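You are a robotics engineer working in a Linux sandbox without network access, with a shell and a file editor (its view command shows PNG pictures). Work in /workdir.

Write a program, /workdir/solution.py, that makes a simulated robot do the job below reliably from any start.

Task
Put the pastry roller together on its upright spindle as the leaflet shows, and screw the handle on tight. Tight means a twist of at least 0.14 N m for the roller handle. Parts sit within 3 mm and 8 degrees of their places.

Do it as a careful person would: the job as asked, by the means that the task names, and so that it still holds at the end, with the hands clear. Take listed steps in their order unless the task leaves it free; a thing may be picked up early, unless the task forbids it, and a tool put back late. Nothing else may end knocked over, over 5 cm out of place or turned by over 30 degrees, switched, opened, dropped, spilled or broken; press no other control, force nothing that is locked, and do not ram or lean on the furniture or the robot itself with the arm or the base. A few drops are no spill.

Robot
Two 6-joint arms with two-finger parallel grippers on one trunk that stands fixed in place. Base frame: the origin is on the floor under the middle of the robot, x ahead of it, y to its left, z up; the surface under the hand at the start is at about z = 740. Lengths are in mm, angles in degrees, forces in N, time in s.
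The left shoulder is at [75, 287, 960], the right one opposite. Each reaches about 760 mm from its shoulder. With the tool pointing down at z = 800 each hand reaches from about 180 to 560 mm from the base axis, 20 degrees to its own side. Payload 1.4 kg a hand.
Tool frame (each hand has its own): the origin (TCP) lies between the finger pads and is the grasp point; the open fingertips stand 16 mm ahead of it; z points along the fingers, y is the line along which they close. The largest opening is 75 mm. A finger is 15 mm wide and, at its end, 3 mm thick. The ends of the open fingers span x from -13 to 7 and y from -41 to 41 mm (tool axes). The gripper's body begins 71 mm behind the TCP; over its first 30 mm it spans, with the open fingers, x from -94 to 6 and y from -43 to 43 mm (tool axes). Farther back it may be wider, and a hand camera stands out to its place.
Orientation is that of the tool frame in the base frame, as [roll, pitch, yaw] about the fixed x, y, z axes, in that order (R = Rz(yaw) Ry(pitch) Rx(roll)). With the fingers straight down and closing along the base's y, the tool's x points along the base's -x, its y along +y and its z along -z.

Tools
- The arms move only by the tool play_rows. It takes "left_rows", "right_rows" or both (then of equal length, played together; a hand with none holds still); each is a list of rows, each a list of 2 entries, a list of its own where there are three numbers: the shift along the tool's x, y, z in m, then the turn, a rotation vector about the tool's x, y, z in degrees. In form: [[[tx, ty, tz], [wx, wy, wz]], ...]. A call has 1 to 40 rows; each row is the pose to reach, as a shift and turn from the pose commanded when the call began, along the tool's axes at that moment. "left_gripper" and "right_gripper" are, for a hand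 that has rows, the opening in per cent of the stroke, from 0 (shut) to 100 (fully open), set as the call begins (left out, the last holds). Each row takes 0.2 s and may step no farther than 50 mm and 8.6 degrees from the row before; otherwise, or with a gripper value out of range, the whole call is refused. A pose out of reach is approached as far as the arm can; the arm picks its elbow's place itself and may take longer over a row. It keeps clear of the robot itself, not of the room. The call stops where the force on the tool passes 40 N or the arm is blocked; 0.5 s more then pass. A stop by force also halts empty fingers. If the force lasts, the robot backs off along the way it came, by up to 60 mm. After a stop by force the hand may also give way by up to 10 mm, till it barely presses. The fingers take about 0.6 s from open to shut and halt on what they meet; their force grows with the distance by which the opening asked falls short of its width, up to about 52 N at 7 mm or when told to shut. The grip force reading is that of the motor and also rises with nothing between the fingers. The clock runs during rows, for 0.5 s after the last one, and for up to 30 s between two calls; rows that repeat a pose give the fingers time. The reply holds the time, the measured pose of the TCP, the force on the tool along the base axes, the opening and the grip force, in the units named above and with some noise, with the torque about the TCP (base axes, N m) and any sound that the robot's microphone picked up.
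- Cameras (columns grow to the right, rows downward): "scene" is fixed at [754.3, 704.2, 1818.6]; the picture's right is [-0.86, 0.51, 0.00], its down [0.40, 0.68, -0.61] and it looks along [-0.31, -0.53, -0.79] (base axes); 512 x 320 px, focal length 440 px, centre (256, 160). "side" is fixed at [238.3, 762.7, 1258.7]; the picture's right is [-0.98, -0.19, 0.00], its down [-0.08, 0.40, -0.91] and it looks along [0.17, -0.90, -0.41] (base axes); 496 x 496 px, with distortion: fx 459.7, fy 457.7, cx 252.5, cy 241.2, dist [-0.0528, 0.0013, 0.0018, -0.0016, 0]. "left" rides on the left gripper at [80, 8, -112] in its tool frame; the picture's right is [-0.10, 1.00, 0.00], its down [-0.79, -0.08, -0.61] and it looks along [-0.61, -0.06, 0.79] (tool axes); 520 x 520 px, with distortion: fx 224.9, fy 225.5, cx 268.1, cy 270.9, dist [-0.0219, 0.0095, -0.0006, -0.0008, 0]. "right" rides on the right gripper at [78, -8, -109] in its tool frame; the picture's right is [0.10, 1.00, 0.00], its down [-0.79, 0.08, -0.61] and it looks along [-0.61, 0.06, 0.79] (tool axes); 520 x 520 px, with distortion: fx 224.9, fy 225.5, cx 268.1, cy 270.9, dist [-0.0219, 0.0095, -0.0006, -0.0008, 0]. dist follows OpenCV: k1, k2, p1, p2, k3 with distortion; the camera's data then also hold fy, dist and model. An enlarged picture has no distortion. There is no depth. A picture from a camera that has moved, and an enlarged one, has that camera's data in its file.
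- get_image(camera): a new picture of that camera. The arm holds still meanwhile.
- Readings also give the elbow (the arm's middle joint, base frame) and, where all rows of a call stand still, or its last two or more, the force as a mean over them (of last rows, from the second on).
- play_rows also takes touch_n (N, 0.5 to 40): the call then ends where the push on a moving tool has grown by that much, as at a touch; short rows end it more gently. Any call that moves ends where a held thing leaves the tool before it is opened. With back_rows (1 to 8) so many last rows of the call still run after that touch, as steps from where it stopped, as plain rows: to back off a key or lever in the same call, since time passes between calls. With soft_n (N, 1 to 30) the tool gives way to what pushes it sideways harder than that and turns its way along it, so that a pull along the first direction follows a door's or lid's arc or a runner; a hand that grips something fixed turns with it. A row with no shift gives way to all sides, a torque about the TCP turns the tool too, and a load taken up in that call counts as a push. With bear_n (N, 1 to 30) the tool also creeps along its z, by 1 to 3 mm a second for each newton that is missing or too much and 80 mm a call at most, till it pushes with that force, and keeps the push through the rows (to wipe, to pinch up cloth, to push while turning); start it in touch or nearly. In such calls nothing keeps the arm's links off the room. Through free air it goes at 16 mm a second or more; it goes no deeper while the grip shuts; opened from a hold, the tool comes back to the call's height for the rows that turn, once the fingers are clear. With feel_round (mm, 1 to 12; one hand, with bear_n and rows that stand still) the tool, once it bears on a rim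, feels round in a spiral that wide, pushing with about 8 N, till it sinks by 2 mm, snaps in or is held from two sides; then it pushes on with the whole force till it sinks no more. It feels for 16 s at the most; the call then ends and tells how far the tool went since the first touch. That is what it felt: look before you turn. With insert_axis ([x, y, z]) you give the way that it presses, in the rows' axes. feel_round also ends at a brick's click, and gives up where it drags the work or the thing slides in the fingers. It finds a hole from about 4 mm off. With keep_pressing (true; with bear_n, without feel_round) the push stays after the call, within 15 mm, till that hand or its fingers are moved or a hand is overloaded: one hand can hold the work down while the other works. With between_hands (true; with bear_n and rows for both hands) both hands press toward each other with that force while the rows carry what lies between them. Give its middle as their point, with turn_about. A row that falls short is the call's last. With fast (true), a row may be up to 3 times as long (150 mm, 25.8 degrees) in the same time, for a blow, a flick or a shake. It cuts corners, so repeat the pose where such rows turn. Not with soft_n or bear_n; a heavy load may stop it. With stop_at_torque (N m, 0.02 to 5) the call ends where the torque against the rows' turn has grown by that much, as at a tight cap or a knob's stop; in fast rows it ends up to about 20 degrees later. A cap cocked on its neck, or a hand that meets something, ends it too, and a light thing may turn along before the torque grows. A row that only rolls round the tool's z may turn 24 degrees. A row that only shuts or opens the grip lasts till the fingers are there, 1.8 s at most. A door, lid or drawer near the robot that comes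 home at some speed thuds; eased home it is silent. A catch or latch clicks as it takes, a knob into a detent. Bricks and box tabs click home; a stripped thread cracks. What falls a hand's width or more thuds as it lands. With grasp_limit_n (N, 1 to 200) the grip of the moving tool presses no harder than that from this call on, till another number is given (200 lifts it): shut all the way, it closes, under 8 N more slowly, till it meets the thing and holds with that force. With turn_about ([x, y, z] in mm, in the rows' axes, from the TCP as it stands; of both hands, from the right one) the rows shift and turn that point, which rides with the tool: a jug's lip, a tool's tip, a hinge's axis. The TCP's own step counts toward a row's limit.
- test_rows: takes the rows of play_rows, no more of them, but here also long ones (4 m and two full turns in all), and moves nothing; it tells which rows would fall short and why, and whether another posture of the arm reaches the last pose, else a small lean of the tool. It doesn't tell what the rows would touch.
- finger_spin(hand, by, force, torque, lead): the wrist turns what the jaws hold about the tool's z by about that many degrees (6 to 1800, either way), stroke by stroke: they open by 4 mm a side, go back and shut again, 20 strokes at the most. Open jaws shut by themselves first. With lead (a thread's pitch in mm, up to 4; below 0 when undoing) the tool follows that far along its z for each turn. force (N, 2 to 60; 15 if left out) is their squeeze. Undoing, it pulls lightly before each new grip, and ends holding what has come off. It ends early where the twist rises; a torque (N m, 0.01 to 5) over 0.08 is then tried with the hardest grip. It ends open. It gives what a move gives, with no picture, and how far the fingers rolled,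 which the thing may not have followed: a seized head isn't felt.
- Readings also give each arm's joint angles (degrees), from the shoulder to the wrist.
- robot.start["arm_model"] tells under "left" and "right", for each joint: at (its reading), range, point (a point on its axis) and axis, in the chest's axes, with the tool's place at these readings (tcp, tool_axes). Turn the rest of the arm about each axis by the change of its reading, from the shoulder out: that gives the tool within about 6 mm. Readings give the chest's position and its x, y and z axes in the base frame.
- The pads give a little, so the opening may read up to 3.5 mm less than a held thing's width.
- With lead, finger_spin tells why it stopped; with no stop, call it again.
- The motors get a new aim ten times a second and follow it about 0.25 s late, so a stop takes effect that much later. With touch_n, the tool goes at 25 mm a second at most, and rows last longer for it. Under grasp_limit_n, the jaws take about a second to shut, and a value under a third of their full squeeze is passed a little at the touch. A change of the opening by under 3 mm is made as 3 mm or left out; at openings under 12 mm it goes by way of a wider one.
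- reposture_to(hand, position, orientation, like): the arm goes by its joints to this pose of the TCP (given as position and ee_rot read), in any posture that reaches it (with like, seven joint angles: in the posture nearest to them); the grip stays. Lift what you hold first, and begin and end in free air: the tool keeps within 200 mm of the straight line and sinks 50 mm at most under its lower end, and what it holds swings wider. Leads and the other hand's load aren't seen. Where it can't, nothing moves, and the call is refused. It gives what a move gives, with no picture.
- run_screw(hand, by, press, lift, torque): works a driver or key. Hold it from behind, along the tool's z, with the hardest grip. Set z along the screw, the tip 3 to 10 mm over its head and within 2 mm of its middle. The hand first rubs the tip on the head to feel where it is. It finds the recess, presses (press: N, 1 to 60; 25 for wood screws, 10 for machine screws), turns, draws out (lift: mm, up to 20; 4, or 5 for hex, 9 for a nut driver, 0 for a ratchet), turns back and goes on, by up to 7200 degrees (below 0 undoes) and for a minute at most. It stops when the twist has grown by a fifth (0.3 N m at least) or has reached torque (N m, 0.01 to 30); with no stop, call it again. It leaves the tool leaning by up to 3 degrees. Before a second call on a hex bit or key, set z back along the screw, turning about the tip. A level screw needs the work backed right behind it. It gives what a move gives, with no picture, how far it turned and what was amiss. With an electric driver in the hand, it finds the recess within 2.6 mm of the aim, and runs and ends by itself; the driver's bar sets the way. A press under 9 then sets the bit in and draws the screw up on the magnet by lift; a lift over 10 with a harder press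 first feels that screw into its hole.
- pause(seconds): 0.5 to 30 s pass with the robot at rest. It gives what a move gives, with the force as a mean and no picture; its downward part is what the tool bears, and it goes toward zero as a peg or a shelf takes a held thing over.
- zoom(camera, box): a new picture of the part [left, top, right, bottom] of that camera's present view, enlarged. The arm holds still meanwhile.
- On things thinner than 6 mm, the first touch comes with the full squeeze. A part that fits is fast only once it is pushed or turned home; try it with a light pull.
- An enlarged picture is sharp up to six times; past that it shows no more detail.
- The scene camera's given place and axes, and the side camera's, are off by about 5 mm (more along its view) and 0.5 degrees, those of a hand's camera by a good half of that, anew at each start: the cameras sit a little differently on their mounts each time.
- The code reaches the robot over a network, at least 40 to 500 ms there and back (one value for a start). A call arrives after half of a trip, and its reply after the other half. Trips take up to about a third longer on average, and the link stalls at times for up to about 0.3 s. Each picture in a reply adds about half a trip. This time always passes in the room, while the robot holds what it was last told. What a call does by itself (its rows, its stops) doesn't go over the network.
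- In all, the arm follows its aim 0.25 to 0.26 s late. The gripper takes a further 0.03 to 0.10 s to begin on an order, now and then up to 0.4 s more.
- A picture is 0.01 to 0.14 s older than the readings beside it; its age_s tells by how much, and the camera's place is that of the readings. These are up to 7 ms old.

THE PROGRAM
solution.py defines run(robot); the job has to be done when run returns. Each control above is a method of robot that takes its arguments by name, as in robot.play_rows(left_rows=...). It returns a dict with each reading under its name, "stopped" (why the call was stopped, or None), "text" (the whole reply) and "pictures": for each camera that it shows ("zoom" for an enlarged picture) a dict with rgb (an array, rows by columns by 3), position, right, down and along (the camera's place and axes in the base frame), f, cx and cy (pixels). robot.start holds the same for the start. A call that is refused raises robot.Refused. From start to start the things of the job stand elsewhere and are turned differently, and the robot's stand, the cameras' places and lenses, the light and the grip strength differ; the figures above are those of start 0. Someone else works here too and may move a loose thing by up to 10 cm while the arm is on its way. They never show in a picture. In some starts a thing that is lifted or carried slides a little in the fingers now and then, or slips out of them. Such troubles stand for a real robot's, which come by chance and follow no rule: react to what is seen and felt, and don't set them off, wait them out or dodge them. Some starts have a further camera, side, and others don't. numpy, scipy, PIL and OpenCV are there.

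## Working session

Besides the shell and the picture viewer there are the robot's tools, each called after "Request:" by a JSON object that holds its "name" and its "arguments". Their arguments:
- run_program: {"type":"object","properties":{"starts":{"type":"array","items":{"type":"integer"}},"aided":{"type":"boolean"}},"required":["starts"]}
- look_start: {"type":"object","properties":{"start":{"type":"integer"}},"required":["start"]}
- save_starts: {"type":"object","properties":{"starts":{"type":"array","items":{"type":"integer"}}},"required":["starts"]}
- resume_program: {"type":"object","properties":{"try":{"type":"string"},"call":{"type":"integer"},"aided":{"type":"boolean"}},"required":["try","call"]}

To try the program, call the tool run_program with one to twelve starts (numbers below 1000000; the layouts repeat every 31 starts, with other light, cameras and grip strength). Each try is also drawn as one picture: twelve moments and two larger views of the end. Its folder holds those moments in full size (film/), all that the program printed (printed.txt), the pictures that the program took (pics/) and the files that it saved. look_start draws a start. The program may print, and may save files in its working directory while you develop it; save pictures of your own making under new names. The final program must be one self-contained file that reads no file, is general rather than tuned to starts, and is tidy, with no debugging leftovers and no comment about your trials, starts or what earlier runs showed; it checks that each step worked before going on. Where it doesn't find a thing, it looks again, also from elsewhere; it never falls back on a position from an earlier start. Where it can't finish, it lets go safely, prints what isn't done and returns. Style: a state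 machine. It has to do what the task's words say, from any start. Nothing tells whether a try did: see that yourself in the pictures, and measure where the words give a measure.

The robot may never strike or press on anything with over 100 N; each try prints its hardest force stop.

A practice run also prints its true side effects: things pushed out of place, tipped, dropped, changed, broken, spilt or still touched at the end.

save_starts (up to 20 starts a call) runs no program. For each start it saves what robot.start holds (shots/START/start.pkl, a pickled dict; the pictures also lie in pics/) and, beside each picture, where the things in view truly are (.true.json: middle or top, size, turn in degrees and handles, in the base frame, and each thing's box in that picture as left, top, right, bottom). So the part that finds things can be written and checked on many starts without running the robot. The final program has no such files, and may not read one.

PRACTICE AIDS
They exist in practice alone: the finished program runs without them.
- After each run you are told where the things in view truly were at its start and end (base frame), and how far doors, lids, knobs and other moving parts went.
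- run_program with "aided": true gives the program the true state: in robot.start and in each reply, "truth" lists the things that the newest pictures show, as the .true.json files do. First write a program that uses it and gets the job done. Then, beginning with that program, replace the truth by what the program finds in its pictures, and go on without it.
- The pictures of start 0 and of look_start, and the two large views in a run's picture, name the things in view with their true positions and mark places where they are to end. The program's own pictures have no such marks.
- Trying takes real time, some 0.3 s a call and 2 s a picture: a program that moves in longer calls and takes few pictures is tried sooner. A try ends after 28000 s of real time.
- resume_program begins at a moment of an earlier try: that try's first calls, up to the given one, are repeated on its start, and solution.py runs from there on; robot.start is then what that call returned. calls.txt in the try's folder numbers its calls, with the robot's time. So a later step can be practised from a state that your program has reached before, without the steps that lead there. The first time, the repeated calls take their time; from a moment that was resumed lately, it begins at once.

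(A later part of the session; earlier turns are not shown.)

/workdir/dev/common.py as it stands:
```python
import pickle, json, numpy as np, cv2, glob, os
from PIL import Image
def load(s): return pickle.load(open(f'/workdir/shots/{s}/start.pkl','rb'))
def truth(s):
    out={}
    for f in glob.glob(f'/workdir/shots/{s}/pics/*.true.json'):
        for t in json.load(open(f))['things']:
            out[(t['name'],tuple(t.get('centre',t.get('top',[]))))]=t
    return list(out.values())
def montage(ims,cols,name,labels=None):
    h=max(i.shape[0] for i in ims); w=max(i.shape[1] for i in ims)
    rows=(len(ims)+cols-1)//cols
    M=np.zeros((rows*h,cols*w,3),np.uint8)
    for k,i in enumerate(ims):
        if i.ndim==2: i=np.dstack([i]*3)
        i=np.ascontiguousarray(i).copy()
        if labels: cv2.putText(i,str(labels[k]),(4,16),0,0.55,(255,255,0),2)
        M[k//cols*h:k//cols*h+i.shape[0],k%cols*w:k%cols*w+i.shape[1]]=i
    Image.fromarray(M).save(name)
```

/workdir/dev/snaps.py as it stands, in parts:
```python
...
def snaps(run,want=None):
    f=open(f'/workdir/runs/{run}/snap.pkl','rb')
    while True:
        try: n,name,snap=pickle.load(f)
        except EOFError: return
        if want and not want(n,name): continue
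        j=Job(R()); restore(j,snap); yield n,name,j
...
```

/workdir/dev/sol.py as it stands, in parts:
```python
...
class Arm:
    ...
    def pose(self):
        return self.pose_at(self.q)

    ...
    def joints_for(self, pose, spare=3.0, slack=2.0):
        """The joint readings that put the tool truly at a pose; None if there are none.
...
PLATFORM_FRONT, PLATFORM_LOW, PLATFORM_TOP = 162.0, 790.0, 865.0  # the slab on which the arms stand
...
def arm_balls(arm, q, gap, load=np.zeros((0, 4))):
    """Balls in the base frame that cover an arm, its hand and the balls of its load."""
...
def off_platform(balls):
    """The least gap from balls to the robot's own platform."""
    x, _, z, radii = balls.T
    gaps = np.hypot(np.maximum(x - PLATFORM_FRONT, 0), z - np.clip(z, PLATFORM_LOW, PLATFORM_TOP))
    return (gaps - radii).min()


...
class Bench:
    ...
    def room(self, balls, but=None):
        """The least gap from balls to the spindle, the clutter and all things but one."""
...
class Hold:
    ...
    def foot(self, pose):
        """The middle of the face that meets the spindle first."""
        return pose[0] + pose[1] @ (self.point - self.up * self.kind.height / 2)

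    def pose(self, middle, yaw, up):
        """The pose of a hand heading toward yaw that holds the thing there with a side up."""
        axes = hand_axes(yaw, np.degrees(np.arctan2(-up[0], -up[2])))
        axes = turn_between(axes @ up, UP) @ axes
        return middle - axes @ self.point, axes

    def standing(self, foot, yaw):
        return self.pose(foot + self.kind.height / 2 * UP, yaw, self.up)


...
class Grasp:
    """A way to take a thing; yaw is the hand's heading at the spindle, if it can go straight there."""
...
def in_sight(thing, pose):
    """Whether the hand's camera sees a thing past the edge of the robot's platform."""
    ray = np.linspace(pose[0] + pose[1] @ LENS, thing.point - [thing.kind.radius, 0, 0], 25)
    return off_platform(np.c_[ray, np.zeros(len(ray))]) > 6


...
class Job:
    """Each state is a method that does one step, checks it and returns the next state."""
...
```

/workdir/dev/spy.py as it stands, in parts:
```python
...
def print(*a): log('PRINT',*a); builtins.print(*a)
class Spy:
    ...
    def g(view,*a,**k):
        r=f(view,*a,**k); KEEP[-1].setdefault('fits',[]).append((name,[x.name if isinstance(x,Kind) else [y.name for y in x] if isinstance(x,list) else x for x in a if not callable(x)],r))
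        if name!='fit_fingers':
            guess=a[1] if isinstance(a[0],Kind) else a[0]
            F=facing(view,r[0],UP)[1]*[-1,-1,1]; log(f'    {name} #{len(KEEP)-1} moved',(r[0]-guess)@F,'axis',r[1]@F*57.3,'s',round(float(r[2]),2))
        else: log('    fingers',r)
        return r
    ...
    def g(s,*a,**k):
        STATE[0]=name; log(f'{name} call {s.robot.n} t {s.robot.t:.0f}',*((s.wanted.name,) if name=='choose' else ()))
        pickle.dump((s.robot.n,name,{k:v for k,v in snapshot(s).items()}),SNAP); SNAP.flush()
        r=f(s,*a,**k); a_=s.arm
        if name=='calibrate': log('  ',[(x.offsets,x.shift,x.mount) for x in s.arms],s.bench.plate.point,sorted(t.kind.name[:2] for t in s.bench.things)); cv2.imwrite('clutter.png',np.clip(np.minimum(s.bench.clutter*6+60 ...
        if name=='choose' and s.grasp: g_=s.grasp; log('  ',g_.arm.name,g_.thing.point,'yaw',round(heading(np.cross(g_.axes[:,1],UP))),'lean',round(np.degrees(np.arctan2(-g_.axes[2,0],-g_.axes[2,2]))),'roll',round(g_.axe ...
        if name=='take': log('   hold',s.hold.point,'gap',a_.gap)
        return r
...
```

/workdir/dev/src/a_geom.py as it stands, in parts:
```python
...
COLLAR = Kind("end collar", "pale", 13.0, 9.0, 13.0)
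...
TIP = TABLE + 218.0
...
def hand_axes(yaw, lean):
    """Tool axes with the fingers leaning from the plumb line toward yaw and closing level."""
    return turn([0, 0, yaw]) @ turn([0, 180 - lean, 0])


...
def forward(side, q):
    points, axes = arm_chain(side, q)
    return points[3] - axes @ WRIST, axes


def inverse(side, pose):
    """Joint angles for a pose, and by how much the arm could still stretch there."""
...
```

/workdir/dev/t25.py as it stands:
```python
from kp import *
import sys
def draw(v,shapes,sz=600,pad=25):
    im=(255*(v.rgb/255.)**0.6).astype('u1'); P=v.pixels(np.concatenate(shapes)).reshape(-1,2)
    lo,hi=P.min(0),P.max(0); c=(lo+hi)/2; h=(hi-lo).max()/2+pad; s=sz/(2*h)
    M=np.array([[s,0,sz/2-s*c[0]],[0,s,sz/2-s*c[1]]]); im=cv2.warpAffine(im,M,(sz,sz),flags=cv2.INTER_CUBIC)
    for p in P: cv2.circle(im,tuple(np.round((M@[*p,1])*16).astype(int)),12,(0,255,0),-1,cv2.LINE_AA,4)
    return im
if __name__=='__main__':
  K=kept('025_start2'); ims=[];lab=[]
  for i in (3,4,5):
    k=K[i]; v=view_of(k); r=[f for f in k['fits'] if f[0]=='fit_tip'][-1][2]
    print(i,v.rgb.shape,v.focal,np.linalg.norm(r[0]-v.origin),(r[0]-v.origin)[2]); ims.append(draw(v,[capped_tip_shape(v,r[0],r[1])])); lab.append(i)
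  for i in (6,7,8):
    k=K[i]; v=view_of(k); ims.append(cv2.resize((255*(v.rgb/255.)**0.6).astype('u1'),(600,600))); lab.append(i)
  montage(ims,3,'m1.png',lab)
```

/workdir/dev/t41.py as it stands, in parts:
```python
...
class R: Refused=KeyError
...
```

```bash
cd /workdir/dev; cat q5.py; echo ------; cat t39.py; echo ------; cat t40.py; echo -----; cat t41.py | head -30
```

```text
import pickle,time
def run(robot):
    j=Job(robot); out=[]; rng=np.random.default_rng(1); t0=time.time()
    for a in j.arms: a.reset_aim(PARKED)
    a=j.arms[1]
    while len(out)<500 and time.time()-t0<480:
        th=Thing(SPIKED,np.array([rng.uniform(170,340),rng.uniform(-330,220),746]),UP)
        g=Grasp(a,th,hand_axes(a.bearing(th.point)+rng.uniform(-110,110),rng.uniform(-25,53)),75.); P=g.pose(rng.choice([0,30,60]))
        q=a.joints_for(P)
        if q is None: continue
        d=off_platform(a,arm_balls(a,q,75))
        if not -12<d<30: continue
        point,axes=a.aim
        rows=[[((p-point)@axes/1000).tolist(),turn_vector(axes.T@r).tolist()] for p,r in [(P[0]+[70,0,150],P[1]),(P[0]+[50,0,20],P[1]),P]]
        t=time.time(); r=robot.test_rows(right_rows=rows); out.append((q,d,r['text'],time.time()-t))
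    print(len(out),{k:str(v)[:60] for k,v in r.items()})
    pickle.dump(out,open('out.pkl','wb'))
------
from t36 import *
import re,collections
O=pickle.load(open('../runs/028_start29/out.pkl','rb')); rob=R(); rob.start=load(0); a=Job(rob).arms[1]
print(collections.Counter(re.sub(r'[-\d.]+','#',o[2])[:75] for o in O).most_common(8), np.median([o[3] for o in O if 'every' in o[2]]),np.median([o[3] for o in O if 'every' not in o[2]]))
H=len(hand_balls(-1,75)); rows={}
for q,d,t,_ in O:
    B=arm_balls(a,q,75); dd=np.linalg.norm(np.maximum(B[:,[0,2]]-PLATFORM,0),axis=1)-B[:,3]; i=np.argmin(dd); r=B[i,3]
    part={6:'cam',8:'stalk',16:'body',34:'motor',38:'link',4:'finger',0:'finger'}[int(r)]+('-top' if B[i,0]<162 else '-front' if 830<B[i,2]<865 else '-low' if B[i,2]<865 else '-edge')
    m=re.search(r'short by ([\d.]+)',t); rows.setdefault(part,[]).append((d,'every' in t,m and float(m[1])))
for p,r in sorted(rows.items()):
    ok=sorted(d for d,o,_ in r if o); no=sorted(d for d,o,_ in r if not o); print(p,len(r),'lowest ok',np.array(ok[:5]),'highest fail',np.array(no[-6:]))
print()
for q,d,t,_ in sorted(O,key=lambda o:-o[1]):
    if d>0 and 'every' not in t and 'at its end' not in t[:60]:
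        p,ax=forward(-1,q); print(round(d),p,q.round(),t[29:125])
------
from kp import *
import sys
def toward(o,seen,prior,g):
    return o+(seen-o)*(g+(1-g)*flat_distance(prior,o)/flat_distance(seen,o))
S=[]
for run in sys.argv[1:]:
    K=kept(run); seq=[]; last=None
    for i,k in enumerate(K):
        if k['tag']=='align' and 'fits' in k and k['kind']!='roller handle':
            P=[f for f in k['fits'] if f[0]=='fit_part']; T=[f for f in k['fits'] if f[0]=='fit_tip']
            sp=[np.array(t['centre'],float) for t in k['truth'] if t['name']=='roller spindle']
            if last!='align': hp=(P[0][1][1]-k['pose'][0])@k['pose'][1]
            if T and sp and T[-1][2][2]>0.5 and P[0][2][2]>0.5:
                c=min([np.array(t['centre'],float) for t in k['truth'] if t['name']==k['kind']],key=lambda p:np.linalg.norm(p-P[0][2][0]))
                seq.append((k['name'],k['origin'],k['pose'][0]+k['pose'][1]@hp,P[0][2][0],T[-1][2][0],c,sp[0],k['kind']))
        last=k['tag']
    S.append(seq)
for g1 in (1,0.6,0.3,0):
    out=[]
    for g2 in (1,0.6,0.4,0.2):
        E=[];kk=[]
        for seq in S:
            A={}; spm=np.mean([s[6] for s in seq],0)
            for n,o,rp,rf,tf,c,sp,kind in seq:
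                t=toward(o,tf,A[n],g2) if n in A else tf; A[n]=t; r=toward(o,rf,rp,g1); E.append(((r-t)-(c-spm))@unit((t-o)*[1,1,0])); kk.append(kind[:2])
        E=np.array(E); out.append(f'{E.mean():.1f}±{E.std():.2f} max {abs(E).max():.1f}')
        if g2==0.4: extra=[f'{k} {E[np.array(kk)==k].mean():.1f}±{E[np.array(kk)==k].std():.1f}' for k in sorted(set(kk))]
    print(g1,*out,'|',*extra,sep='  ')
-----
from common import *
from sol import *
np.set_printoptions(precision=0,suppress=True,linewidth=250)
class R: Refused=KeyError
rob=R(); rob.start=load(29); j=Job(rob)
th=Thing(COLLAR,np.array([177.,-168,744.5]),UP)
for arm in j.arms:
  bearing=arm.bearing(th.point); print(arm.name,bearing)
  for lean in range(-45,56,10):
    row=[]
    for swing in range(-120,121,15):
        g=Grasp(arm,th,hand_axes(bearing+swing,lean),39.)
        r=[];sg=[]
        for above in (0,20,50):
            q=arm.joints_for(g.pose(above),5,3)
            if q is None: r=None;break
            r.append(off_platform(arm_balls(arm,q,39)))
            pose=g.pose(above); ray=np.linspace(pose[0]+pose[1]@LENS,th.point-[13,0,0],60); ray=ray[ray[:,2]>835]
            sg.append(off_platform(np.c_[ray,np.zeros(len(ray))]) if len(ray) else 99)
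        row.append('   --   ' if r is None else f'{min(r):3.0f}/{min(sg):3.0f} ')
    print(f'{lean:4d}',''.join(row))
```

```bash
cd /workdir/dev; cat > t61.py <<'E'
from snaps import *
import re,collections
O=pickle.load(open('../runs/028_start29/out.pkl','rb')); a=Job(R()).arms[1]
rows={}
for q,d,t,_ in O:
    if 'at its end' in t[:80] or ('every' not in t and 'body' not in t): continue
    if 'every' not in t and not re.search(r'row [\d, ]*3',t): continue
    B=arm_balls(a,q,75); x,_,z,rad=B.T; dd=np.hypot(np.maximum(x - PLATFORM_FRONT, 0), z - np.clip(z, PLATFORM_LOW, PLATFORM_TOP))-rad; i=np.argmin(dd); r=B[i,3]
    part={6:'cam',8:'stalk',16:'body',34:'motor',38:'link',4:'finger',0:'finger'}[int(r)]
    rows.setdefault(part,[]).append((dd[i],'every' in t, 'short: row 3' in t))
for p,r in sorted(rows.items()):
    ok=sorted(d for d,o,_ in r if o); no=sorted(d for d,o,only in r if not o and only); print(p,len(r),'lowest ok',np.array(ok[:6]),'highest fail',np.array(no[-8:]))
E
python3 t61.py; python3 t41.py; python3 - <<'E'
from common import *
for s in (29,17,19,25,26): print(s,[(t['name'][:6],t['centre'][:2]) for t in truth(s) if t['centre'][0]<235])
E
```

```text
body 25 lowest ok [] highest fail [-8.7 -7.2 -7.2 -6.5 -6.3 -6.3 -5.6 -4.7]
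cam 131 lowest ok [-5.9 -3.5 -2.9 -2.2 -2.  -1.6] highest fail [-5.8 -5.3 -4.2 -4.  -3.6 -3.2 -3.  -0.8]
finger 231 lowest ok [-4. -4. -4. -4. -4. -4.] highest fail [-1.5 -0.8 -0.6  0.   0.3  1.2  1.8  2.4]
link 1 lowest ok [10.2] highest fail []
stalk 47 lowest ok [] highest fail [-8.  -8.  -8.  -7.7 -7.7 -7.2 -7.2 -5.1]
left -75.96375653207353
 -45    --   -38/  0 -38/  0    --      --      --      --      --      --      --      --      --      --      --      --    16/ 25   4/ 23 
 -35    --   -37/  8 -38/  8    --      --      --      --      --      --      --      --      --      --      --      --    11/ 12  -0/ 12 
 -25    --   -34/ 23 -34/ 23    --      --      --      --      --      --      --      --      --      --      --    14/  0   5/  0  -4/  0 
 -15    --   -34/ 40 -34/ 39 -34/ 36    --      --      --      --      --      --      --      --      --      --     8/  0  -2/  0  -4/  0 
  -5    --   -34/ 59 -34/ 58 -34/ 53    --      --      --      --      --      --      --      --      --     4/  0   0/  0  -4/  0    --   
   5    --   -34/ 83 -34/ 81 -34/ 74 -34/ 63 -34/ 49 -29/ 32 -20/ 14 -16/  0 -16/  0 -16/  0 -16/  0  -9/  0  -6/  0  -8/  0 -16/  0    --   
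  15    --   -34/102 -34/100 -32/ 94 -30/ 84 -27/ 64 -23/ 41 -19/ 16 -16/  0 -16/  0 -16/  0 -16/  0 -16/  0 -15/  0 -16/  0 -16/  0    --   
  25    --      --   -16/ 99 -16/ 99 -16/ 99 -16/ 87 -17/ 61 -19/ 32 -20/  3 -22/  0 -23/  0 -24/  0 -24/  0 -24/  0 -24/  0 -24/  0    --   
  35    --      --   -15/ 99 -16/ 99 -16/ 99 -16/ 99 -16/ 81 -19/ 52 -25/ 22 -32/  0 -34/  0 -34/  0 -34/  0 -34/  0 -34/  0    --      --   
  45    --      --      --   -13/ 99 -14/ 99 -16/ 99 -16/ 99 -18/ 99 -30/ 99 -34/ 99 -34/ 99 -34/ 99 -34/ 99 -34/ 99 -34/ 99    --      --   
  55    --      --      --    -4/ 99  -7/ 99 -16/ 99 -16/ 99 -18/ 99 -34/ 99 -34/ 99 -34/ 99 -34/ 99 -34/ 99 -34/ 99    --      --      --   
right 48.447386851865204
 -45 -11/ 16  -4/ 20   6/ 23  17/ 26  25/ 27  30/ 28  21/ 27  13/ 25   1/ 22  -4/ 18 -16/ 14 -32/  9 -38/  5 -38/  0 -38/  0 -38/  0 -38/  0 
 -35 -14/ 11  -4/ 11   1/ 12  12/ 12  20/ 12  25/ 12  16/ 12   8/ 12  -4/ 12  -5/ 11 -16/ 11 -31/ 10 -38/  9 -38/  9 -38/  8 -38/  8 -38/  8 
 -25 -16/  6  -4/  3  -4/  0   7/  0  15/  0  19/  0  11/  0   2/  0  -4/  1 -10/  4 -16/  8 -25/ 11 -34/ 14 -34/ 17 -34/ 20 -34/ 22 -34/ 23 
 -15 -16/  1 -11/  0  -4/  0  -0/  0  10/  0  13/  0   5/  0  -4/  0  -5/  0 -16/  0 -16/  5 -24/ 12 -34/ 20 -34/ 27 -34/ 33 -34/ 37 -34/ 40 
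  -5 -16/  0 -16/  0 -10/  0  -4/  0   2/  0   4/  0  -3/  0  -5/  0 -14/  0 -16/  0 -16/  1 -22/ 14 -34/ 27 -34/ 38 -34/ 47 -34/ 54    --   
   5 -16/  0 -16/  0 -16/  0 -14/  0  -6/  0  -6/  0 -10/  0 -16/  0 -16/  0 -16/  0 -16/  0 -21/ 17 -30/ 35 -34/ 51 -34/ 65 -34/ 76    --   
  15    --   -16/  0 -16/  0 -16/  0 -16/  0 -16/  0 -16/  0 -16/  0 -16/  0 -16/  0 -16/  0 -20/ 20 -24/ 45 -27/ 68 -31/ 86    --      --   
  25    --      --   -23/  0 -24/  0 -24/  0 -24/  0 -24/  0    --      --      --   -20/  7 -19/ 37 -17/ 65 -16/ 90 -16/ 99    --      --   
  35    --      --      --   -34/  0 -34/  0    --      --      --      --      --      --      --   -16/ 86 -16/ 99    --      --      --   
  45    --      --      --   -34/ 99 -34/ 99    --      --      --      --      --      --      --   -16/ 99    --      --      --      --   
  55    --      --      --      --   -34/ 99    --      --      --      --      --      --      --   -16/ 99    --      --      --      --   
29 [('crimpi', [224.0, 65.0]), ('crimpi', [196.0, 203.0]), ('end co', [177.0, -168.0])]
17 [('long s', [206.0, -119.0])]
19 [('spiked', [225.0, -221.0])]
25 [('spiked', [221.0, 145.0])]
26 [('crimpi', [227.0, 33.0])]
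```

```bash
cd /workdir/dev; cat > t62.py <<'E'
from snaps import *
for n,name,j in snaps('029_start29',lambda n,s:s in('choose',) and n in(592,597,667,672,536,570,633)):
    b=j.bench; print(n,name,[(t.kind.name,t.point,t.axis) for t in b.things])
    th=[t for t in b.things if t.kind is COLLAR]
    if not th: continue
    a=j.arms[1]; g=Grasp(a,th[0],hand_axes(4,-35),50.)
    for ab in (0,20,50):
        q=a.joints_for(g.pose(ab),5,3)
        if q is None: print('  None',inverse(-1,g.pose(ab))); continue
        B=arm_balls(a,q,50); print('  ',q,off_platform(B),in_sight(g.thing,g.pose(ab)),b.room(B,g.thing),(B[:,2]-B[:,3])[B[:,3]>5].min())
E
python3 t62.py
```

```text
536 choose [('roller handle', array([ 294.5, -203.9,  754. ]), array([ 0.5, -0.9,  0. ]))]
570 choose [('roller handle', array([ 294.8, -203.7,  754. ]), array([ 0.5, -0.9,  0. ])), ('end collar', array([ 178.1, -164.4,  744.5]), array([0., 0., 1.]))]
   [ 28.8  44.7 120.1  46.   74.7  24.3] 25.131433058188705 True -15.536953412620733 754.3774504312676
   [ 27.3  42.7 116.3  52.2  75.5  22.9] 31.039517671977126 True -0.4630465873790399 774.3774504312678
   [ 25.2  40.6 109.7  61.2  76.6  21.1] 47.19053009728407 True 30.362905670859732 804.3774504312676
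592 choose [('roller handle', array([ 441.6, -219.9,  753. ]), array([-1. , -0.2, -0. ])), ('end collar', array([ 178.1, -164.4,  744.5]), array([0., 0., 1.]))]
   [ 28.8  44.4 120.2  46.3  74.7  24.3] 25.131433058188705 True 18.0 754.3774504312676
   [ 27.3  42.4 116.4  52.5  75.5  22.9] 31.039517671977222 True 33.0 774.3774504312678
   [ 25.2  40.4 109.7  61.5  76.6  21.1] 47.19053009728407 True 57.0 804.3774504312677
597 choose [('roller handle', array([ 441.6, -219.9,  753. ]), array([-1. , -0.2, -0. ])), ('end collar', array([ 172.2, -165.7,  744.5]), array([0., 0., 1.]))]
   [ 29.2  42.7 121.9  46.1  74.5  24.6] 19.58704070855141 False 9.0 754.3774504312677
   [ 27.3  41.  117.3  52.8  75.5  23. ] 28.566605109114054 True 28.0 774.3774504312676
   [ 24.9  39.7 109.3  62.6  76.8  20.9] 48.678682514435195 True 60.0 804.3774504312677
633 choose [('roller handle', array([ 444.2, -226.2,  754. ]), array([-1. , -0.2,  0. ]))]
667 choose [('roller handle', array([ 444.2, -224.5,  754. ]), array([-1. , -0.2,  0. ])), ('end collar', array([ 176.9, -166.2,  744.5]), array([0., 0., 1.]))]
   [ 28.6  43.2 120.8  46.9  74.8  24.1] 24.00866431854843 True 16.0 754.3774504312677
   [ 27.   41.3 116.8  53.2  75.6  22.7] 30.537531675100865 True 36.0 774.3774504312678
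   [ 24.9  39.5 109.7  62.4  76.8  20.9] 47.48829045781224 True 60.0 804.3774504312676
672 choose [('roller handle', array([ 444.2, -224.5,  754. ]), array([-1. , -0.2,  0. ])), ('end collar', array([ 171. , -165.9,  744.5]), array([0., 0., 1.]))]
   [ 29.3  42.8 122.2  45.7  74.4  24.6] 18.496929303242908 False 12.0 754.3774504312677
   [ 27.4  41.1 117.6  52.4  75.4  23. ] 27.66523105184271 True 32.0 774.3774504312677
   [ 24.9  39.7 109.7  62.2  76.8  20.9] 47.685795989991476 True 60.0 804.3774504312677
```

```bash
cd /workdir/runs; grep -h "STOP" */log.txt | sed 's/[0-9.]\+/#/g' | sort | uniq -c | sort -rn | head; grep -rhoa "commanded pose now lies[^\"']\{0,200\}" */printed.txt */log.txt 2>/dev/null | sort | uniq -c | head -3; grep -n -B3 -A3 "STOP" 029_start235/log.txt | cut -c1-200 | head -60
```

```text
      8     STOP # stopped in row # (right hand): the force on the tool changed by as much as was asked; the commanded pose now lies on the row's line, as far along as 
      5 STOP play_rows stopped in row # (right hand): the force on the tool passed its limit at # N (the readings are from after the stop); the commanded pose is now the measured one
      5     STOP # stopped in row # (left hand): the held thing left the tool; the commanded pose is now the measured one
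      3     STOP # stopped in row # (right hand): the held thing left the tool; the commanded pose is now the measured one
      1     STOP # stopped in row # (right hand): the force on the tool passed its limit at # N (the readings are from after the stop); the commanded pose is now the me
      1     STOP # stopped (right hand): the force on the tool passed its limit at # N (the readings are from after the stop); the commanded pose is now the measured o
      8 commanded pose now lies on the row
40-    fit_part #23 moved [ 0.7 -1.5 -0.9] axis [ 0.1  0.1 57.3] s 0.8
41-    settle 2 [-3.1 -0.9 -1.1]
42-    nudge 2 0.9
43:    STOP 105 stopped in row 14 (right hand): the force on the tool changed by as much as was asked; the commanded pose now lies on the row's line, as far along as 
44-    fit_part #24 moved [-0.2  0.2  0.2] axis [ 0.2  0.3 57.3] s 0.8
45-    settle 2 [-2.7 -1.5 -3. ]
46-    nudge 8 3.7
47:    STOP 118 stopped in row 12 (right hand): the force on the tool changed by as much as was asked; the commanded pose now lies on the row's line, as far along as 
48-    fit_part #25 moved [-0.   0.2 -0.1] axis [ 0.   0.1 57.3] s 0.8
49-    settle 2 [-2.4 -1.3 -1.7]
50-    nudge 8 2.3
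51:    STOP 131 stopped in row 13 (right hand): the force on the tool changed by as much as was asked; the commanded pose now lies on the row's line, as far along as 
52-    fit_part #26 moved [ 0.3 -0.1  0.1] axis [ 0.1  0.3 57.3] s 0.8
53-PRINT Setback: the fingers did not come down round the long spacer.
54-recover call 132 t 178
```

```bash
cd /workdir/dev; cat > t63.py <<'E'
from snaps import *
import sys
M=pickle.load(open('../runs/029_start235/moves.pkl','rb'))
for i,m in enumerate(M):
    if not m['ok']:
        for k in M[i-1:i+3]:
            s=k['side']; print(k['call'],k['state'],s,k['ok'],k['opts'],'moved',forward(s,k['q1'])[0]-forward(s,k['q0'])[0],'z',forward(s,k['q1'])[0][2].round(1),'aim-read',forward(s,k['a1'])[0]-forward(s,k['q1'])[0],'F',k['F'],'q',k['q1'].round())
        print()
E
python3 t63.py | head -40
```

```text
Traceback (most recent call last):
  File "/workdir/dev/t63.py", line 3, in <module>
    M=pickle.load(open('../runs/029_start235/moves.pkl','rb'))
                  ~~~~^^^^^^^^^^^^^^^^^^^^^^^^^^^^^^^^^^^^^^^
FileNotFoundError: [Errno 2] No such file or directory: '../runs/029_start235/moves.pkl'
```

```bash
cd /workdir/runs; sed -n '406,425p' 029_start231/log.txt | cut -c1-170; cd ../dev; cat t48.py; python3 t48.py 029_start0 029_start19 029_start231 029_start237 029_start17 029_start29 029_start235 2>&1 | tail -30
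```

```text
approach call 963 t 1713
    fit_part #233 moved [-5.4  0.1  0.6] axis [-0.4 -0.4 57.3] s 0.74
choose call 969 t 1729 end collar
   left [694.    3.6 744.5] yaw -25 lean 53 roll 0 gap 50.0 syaw -43
approach call 971 t 1739
    fit_part #235 moved [-3.   0.3  0.1] axis [ 0.2  0.4 57.3] s 0.7
take call 976 t 1750
    settle 2 [-0.5  2.9  1.3]
    nudge 2 0.8
    fit_part #236 moved [ 0.2  4.  -0.4] axis [ 0.6  0.2 57.3] s 0.72
   hold [ 4.6  0.  13. ] gap 24.4
align call 986 t 1768
    settle 2 [ 1.5 -2.7 -7.6]
    settle 2 [ 1.3 -0.3 -9.7]
    settle 2 [ 0.1 -0.8 -6.4]
    settle 2 [ 0.4 -0.2 -5.4]
    settle 2 [-0.6 -0.9 -7.6]
    settle 2 [-0.  -0.3 -8. ]
PRINT Setback: the end collar did not come over the spindle's tip.
recover call 998 t 1796
import sys,re,numpy as np
np.set_printoptions(precision=1,suppress=True,linewidth=220)
V=lambda s:np.array(s.split(),float)
E={}
for run in sys.argv[1:]:
    L=open(f'/workdir/runs/{run}/log.txt').read().split('\n'); seen=set(); print(run,'retries',sum(l.startswith('retry') for l in L),'aligns',sum(l.startswith('align') for l in L),'sights',sum('ERR' in l for l in L),'takes',sum(l.startswith('take') for l in L),'setbacks',sum('Setback' in l for l in L))
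    for i,l in enumerate(L):
        m=re.match(r'\s+ERR (.{6}) (\w+) \[(.*?)\] miss \[(.*?)\]',l)
        if m:
            e=V(m[3]); E.setdefault(m[1],[]).append(e)
            if m[2] not in seen: seen.add(m[2]); print('   first',m[2],L[i-1].strip())
            if np.hypot(*e[:2])>2.2: print('   BIG',l.strip()[:50],'|',L[i-2].strip()[:36],L[i-2][-6:],'|',L[i-1].strip()[:36],L[i-1][-6:])
for k,v in E.items(): print(k,len(v),np.nanmean(v,0),np.nanstd(v,0))
   BIG ERR spiked left [ 4.  -0.2 -2.7] miss [ 1.8  0.5 2 | fit_part #29 moved [-1.  -0.2  0.6]  s 0.59 | fit_tip #29 moved [-0.1 -0.6 -0.6] a s 0.67
   first right fit_tip #34 moved [ 2.6 -3.   0.3] axis [ 0.  -0.4 57.3] s 0.71
   BIG ERR spiked right [ 4.1  0.4 -1.9] miss [ 0.   0.   | fit_part #58 moved [ 0.  -0.6 -0.4]  s 0.62 | fit_tip #58 moved [-1.2 -0.1  1.6] a s 0.75
   BIG ERR short  left [ 2.6  0.5 -0.6] miss [ 0.4 -0.3 1 | fit_part #63 moved [-0.5 -0.5 -0.1]  s 0.74 | fit_tip #63 moved [-1.1 -0.6 -1.8] a s 0.73
   BIG ERR spiked right [ 3.9  0.4 -1.7] miss [ 1.1  1.6  | fit_part #70 moved [-0.7  1.1 -0.5]  s 0.66 | fit_tip #70 moved [-0.5 -0.   0.5] a s 0.74
   BIG ERR spiked right [ 4.7  0.3 -1.9] miss [ 2.6 -0.7  | fit_part #71 moved [-0.9  0.   0.7]  s 0.64 | fit_tip #71 moved [-0.9 -0.1  0.6] a s 0.74
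029_start29 retries 3 aligns 12 sights 14 takes 13 setbacks 13
   first right fit_tip #20 moved [ 4.3 -3.6  1.9] axis [ 0.  -0.5 57.3] s 0.73
   first left fit_tip #31 moved [7.1 1.6 0.5] axis [ 0.1  0.4 57.3] s 0.68
   BIG ERR spiked left [ 4.6 -0.4 -1.6] miss [-6.  -0.9 2 | fit_part #31 moved [-0.3 -0.4 -0.8]   s 0.6 | fit_tip #31 moved [7.1 1.6 0.5] axis s 0.68
   BIG ERR spiked left [ 3.8 -0.4 -2.1] miss [ 0.9 -0.3 2 | fit_part #32 moved [-1.6  0.3  1.1]  s 0.59 | fit_tip #32 moved [7.2 1.8 0.8] axis s 0.66
   BIG ERR spiked left [ 5.  -1.2 -2.6] miss [ 0.7 -2.5 2 | fit_part #43 moved [-3.3 -0.8  0.9]  s 0.62 | fit_tip #43 moved [ 0.1 -0.2 -0.1] a s 0.67
   BIG ERR spiked left [ 3.8  0.2 -2.1] miss [ 3.  -0.5 2 | fit_part #44 moved [-1.6  0.1  0.9]  s 0.59 | fit_tip #44 moved [-0.1 -0.3 -0.2] a s 0.66
   BIG ERR spiked right [ 4.1  0.4 -2. ] miss [-0.7  2.5  | fit_part #55 moved [-0.9 -0.1 -0.4]  s 0.63 | fit_tip #55 moved [-0.1 -0.3  0.3] a s 0.73
   BIG ERR spiked right [ 3.9  0.6 -1.3] miss [ 1.1 -0.9  | fit_part #56 moved [-1.1  0.4  0.5]  s 0.64 | fit_tip #56 moved [ 0.4  0.1 -0.4] a s 0.72
029_start235 retries 2 aligns 8 sights 11 takes 8 setbacks 25
   first left fit_tip #17 moved [6.8 3.7 6.3] axis [ 0.   0.7 57.3] s 0.72
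   first right fit_tip #43 moved [ 7.3 -4.6  3. ] axis [ 0.  -0.6 57.3] s 0.64
   BIG ERR long s right [-2.5  0.4  1.9] miss [-8.   6.8  | fit_part #43 moved [-0.1  0.4  0.3]  s 0.75 | fit_tip #43 moved [ 7.3 -4.6  3. ] a s 0.64
   BIG ERR long s right [-5.  -0.1  2.3] miss [-2.2  0.4  | fit_part #44 moved [-0.3  0.3 -0.2]  s 0.75 | fit_tip #44 moved [ 9.4 -4.5  2.1] a s 0.63
   BIG ERR spiked left [ 3.1 -0.4 -1.4] miss [ 3.1 -0.4 2 | fit_part #66 moved [-3.2 -0.1  2.6]  s 0.62 | fit_tip #66 moved [-2.  -0.3  0.7] a s 0.73
   BIG ERR spiked left [ 2.9  0.2 -1. ] miss [ 1.4  0.6 2 | fit_part #67 moved [-3.   0.1  1.7]  s 0.63 | fit_tip #67 moved [-1.8 -0.1  0.9] a s 0.72
   BIG ERR short  left [ 2.7  0.2 -0.9] miss [ 3.8 -9.8 1 | fit_part #72 moved [ 0.6  0.2 -0.9]  s 0.69 | fit_tip #72 moved [-1.1 -0.2  0.8] a s 0.74
   BIG ERR short  left [ 3.  -0.1 -1. ] miss [ 2.3 -2.9 2 | fit_part #73 moved [ 0.2  0.  -0.2]  s 0.69 | fit_tip #73 moved [-0.9  0.   0.6] a s 0.74
crimpi 23 [ 1.3  0.2 -0. ] [1.5 0.4 1.5]
long s 18 [0.1 0.1 0.6] [1.7 0.4 0.9]
spiked 35 [ 3.8 -0.  -1.8] [1.2 0.4 0.9]
short  16 [ 1.2 -0.1 -0.1] [1.2 0.4 0.6]
end co 9 [ 3.4  0.3 -1.7] [1.5 0.4 0.9]
roller 7 [-0.5 -1.   0.8] [2.4 0.6 0.9]
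```

```bash
cd /workdir/dev; cp -r src src_v5; cat dset.py; echo ----; cat t54.py; echo ----; cat t55.py; ls -la /tmp/*.pkl
```

```text
from common import *
import sol
from sol import *
np.set_printoptions(precision=1,suppress=True,linewidth=220)
KN={k.name:k for k in (CRIMPER,SPIKED,LONG,SHORT,COLLAR,HANDLE)}
D=[d for f in sorted(glob.glob('/tmp/D?.pkl')) for d in pickle.load(open(f,'rb'))]
def vw(d):
    v=View.__new__(View); v.__dict__.update({k:d[k] for k in('focal','centre','dist','origin','axes')}); v.rgb=cv2.imdecode(d['jpg'],1); v.size=np.array(v.rgb.shape[1::-1]); return v
----
from dset import *
from t25 import draw
import sys
A=[d for d in D if d['st']=='align']; T={}
for d in A:
    v=vw(d); d['fit']=best_fit(v,KN[d['kind']],d['guess'],d['axis'],5,d['pose'][1][:,1]); d['ref']=d['fit'][0]-d['rel']; d['u']=unit((d['tip']-d['origin'])*[1,1,0])
    d['e']=(d['ref']-d['tipfit'][0])@d['u']; T.setdefault((d['run'],d['arm']),[]).append(f"{d['kind'][:2]}{len(d['stack'])}:{d['e']:.1f}")
pickle.dump(A,open('/tmp/A.pkl','wb'))
for k,v in T.items(): print(k,*v)
ims=[];lab=[]
for d in sorted(A,key=lambda d:-d['e'])[:6]+sorted(A,key=lambda d:d['e'])[:1]+A[1:2]:
    v=vw(d); st=[KN[n] for n in d['stack']]; r=d['tipfit']
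    ims.append(draw(v,[tip_shape(v,r[0],r[1],st)[:,::2]],480,15)); lab.append(f"{d['run'][9:]} {d['i']} e{d['e']:.1f} s{r[2]:.2f}")
montage(ims,4,'m1.png',lab)
----
from dset import *
A=pickle.load(open('/tmp/A.pkl','rb'))
A=[d for d in A if (d['run'],d['i']) not in(('029_start221',42),('029_start29',21))]
B={'cr':0.3,'lo':0,'sp':-1.5,'sh':0.9,'en':0}
def shape(view,point,axis,stack,sh=9.2,sink=0.1,rt=3.0,full=1,g=8):
    frame,top=facing(view,point,axis),top_of(stack)-TIP-sink*len(stack)
    low=max(top+2,-36)
    parts=[arc(frame,rt,0),arc(frame,5,-sh,0,170),arc(frame,3.95,-g,0,120),walls(view,frame,3.95,-7,-2,2),walls(view,frame,5,low,-10,int(-low/6))]
    if top>-35 and full>=0:
        h=stack[-1].hub; parts.append(arc(frame,h-0.5,top,0,280))
        if full: parts+=[arc(frame,h,top-0.5,0,170),arc(frame,6,top,0,200)]
        if full>1 and stack[-1] is CRIMPER: parts+=[arc(frame,h,top-full,0,150)]
    return np.concatenate(parts)
def ev(sel,**k):
    E=[]
    for d in A:
        if sel(len(d['stack'])):
            r=fit_upright(vw(d),partial(shape,stack=[KN[n] for n in d['stack']],**k),d['tip'],UP,(8,8,10,0.3,3)); E.append(((d['ref']-r[0])@d['u']-B[d['kind'][:2]],r[2]))
    E=np.array(E); print(k,E[:,0] if len(E)<12 else (E[:,0].mean().round(2),E[:,0].std().round(2)),E[:,1].mean().round(3))
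for k in (dict(),dict(sh=9.3),dict(sh=9.3,g=8.1),dict(rt=3.05),dict(rt=2.95)): ev(lambda n:n<8,**k)
for n in (8,9):
    print(n)
    for k in (dict(full=-1),dict(full=0),dict(),dict(sink=0.08),dict(sink=0.12))+((dict(full=1.7),dict(full=2.0),dict(full=2.3)) if n==9 else ()): ev(lambda m:m==n,**k)
-rw-r--r-- 1 agent agent 36254059 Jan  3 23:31 /tmp/A.pkl
-rw-r--r-- 1 agent agent 26072382 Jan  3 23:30 /tmp/D0.pkl
-rw-r--r-- 1 agent agent 24125818 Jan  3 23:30 /tmp/D1.pkl
-rw-r--r-- 1 agent agent 23094435 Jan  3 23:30 /tmp/D2.pkl
-rw-r--r-- 1 agent agent 18973351 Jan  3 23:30 /tmp/D3.pkl
```

```bash
cd /workdir/dev; cat > t64.py <<'E'
from snaps import *
for n,name,j in snaps('029_start0',lambda n,s:n in(1153,1159,1164)):
    a=j.arm; print(n,name,a.q,inverse(a.side,a.aim),a.lag.round(1).tolist())
    if name=='thread':
        low=j.visit.tip[2]-min(TIP-j.bench.top-4,76); print(a.joints_for(j.hold.standing(np.r_[j.hold.foot(a.pose)[:2],low],j.visit.yaw)))
E
python3 t64.py; sed -n 1158,1166p ../runs/029_start0/calls.txt; python3 -c "
from common import *
print([j['range'] for j in load(0)['arm_model']['left']['joints']])"
```

```text
1153 enter [41.9 42.  42.2 70.5 92.  -2.3] (array([41.4, 38.5, 44.7, 67.7, 91.2, -1.7]), np.float64(18.729037193997613)) [[-0.6, -3.4, -1.5, -2.6, -0.8, -1.0], [0.2, 1.4, 2.3, 1.4, 1.1, 0.7]]
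1159 thread [41.7 38.3 55.9 59.9 91.7 -2.2] (array([41.3, 35.4, 57.6, 57.6, 91. , -1.5]), np.float64(37.36103314373457)) [[-0.6, -3.4, -1.5, -2.6, -0.8, -1.0], [0.2, 1.4, 2.3, 1.4, 1.1, 0.7]]
[41.5 38.2 60.8 55.6 91.  -2.2]
1164 inspect [40.9 21.6 79.7 50.8 90.9 -1.9] (array([41. , 19.2, 84.9, 46. , 90.4, -1.4]), np.float64(96.37721262625547)) [[-0.6, -3.4, -1.5, -2.6, -0.8, -1.0], [0.2, 1.4, 2.3, 1.4, 1.1, 0.7]]
1158 1688.5 s test_rows
1159 1691.6 s play_rows
1160 1691.8 s test_rows
1161 1694.7 s play_rows
1162 1696.2 s play_rows
1163 1696.3 s test_rows
1164 1699.2 s play_rows
1165 1699.4 s zoom
1166 1700.5 s reposture_toTraceback (most recent call last):
  File "<string>", line 3, in <module>
    print([j['range'] for j in load(0)['arm_model']['left']['joints']])
                               ~~~~~~~~~~~~~~~~~~~~~~~~~~~~^^^^^^^^^^
KeyError: 'joints'
```

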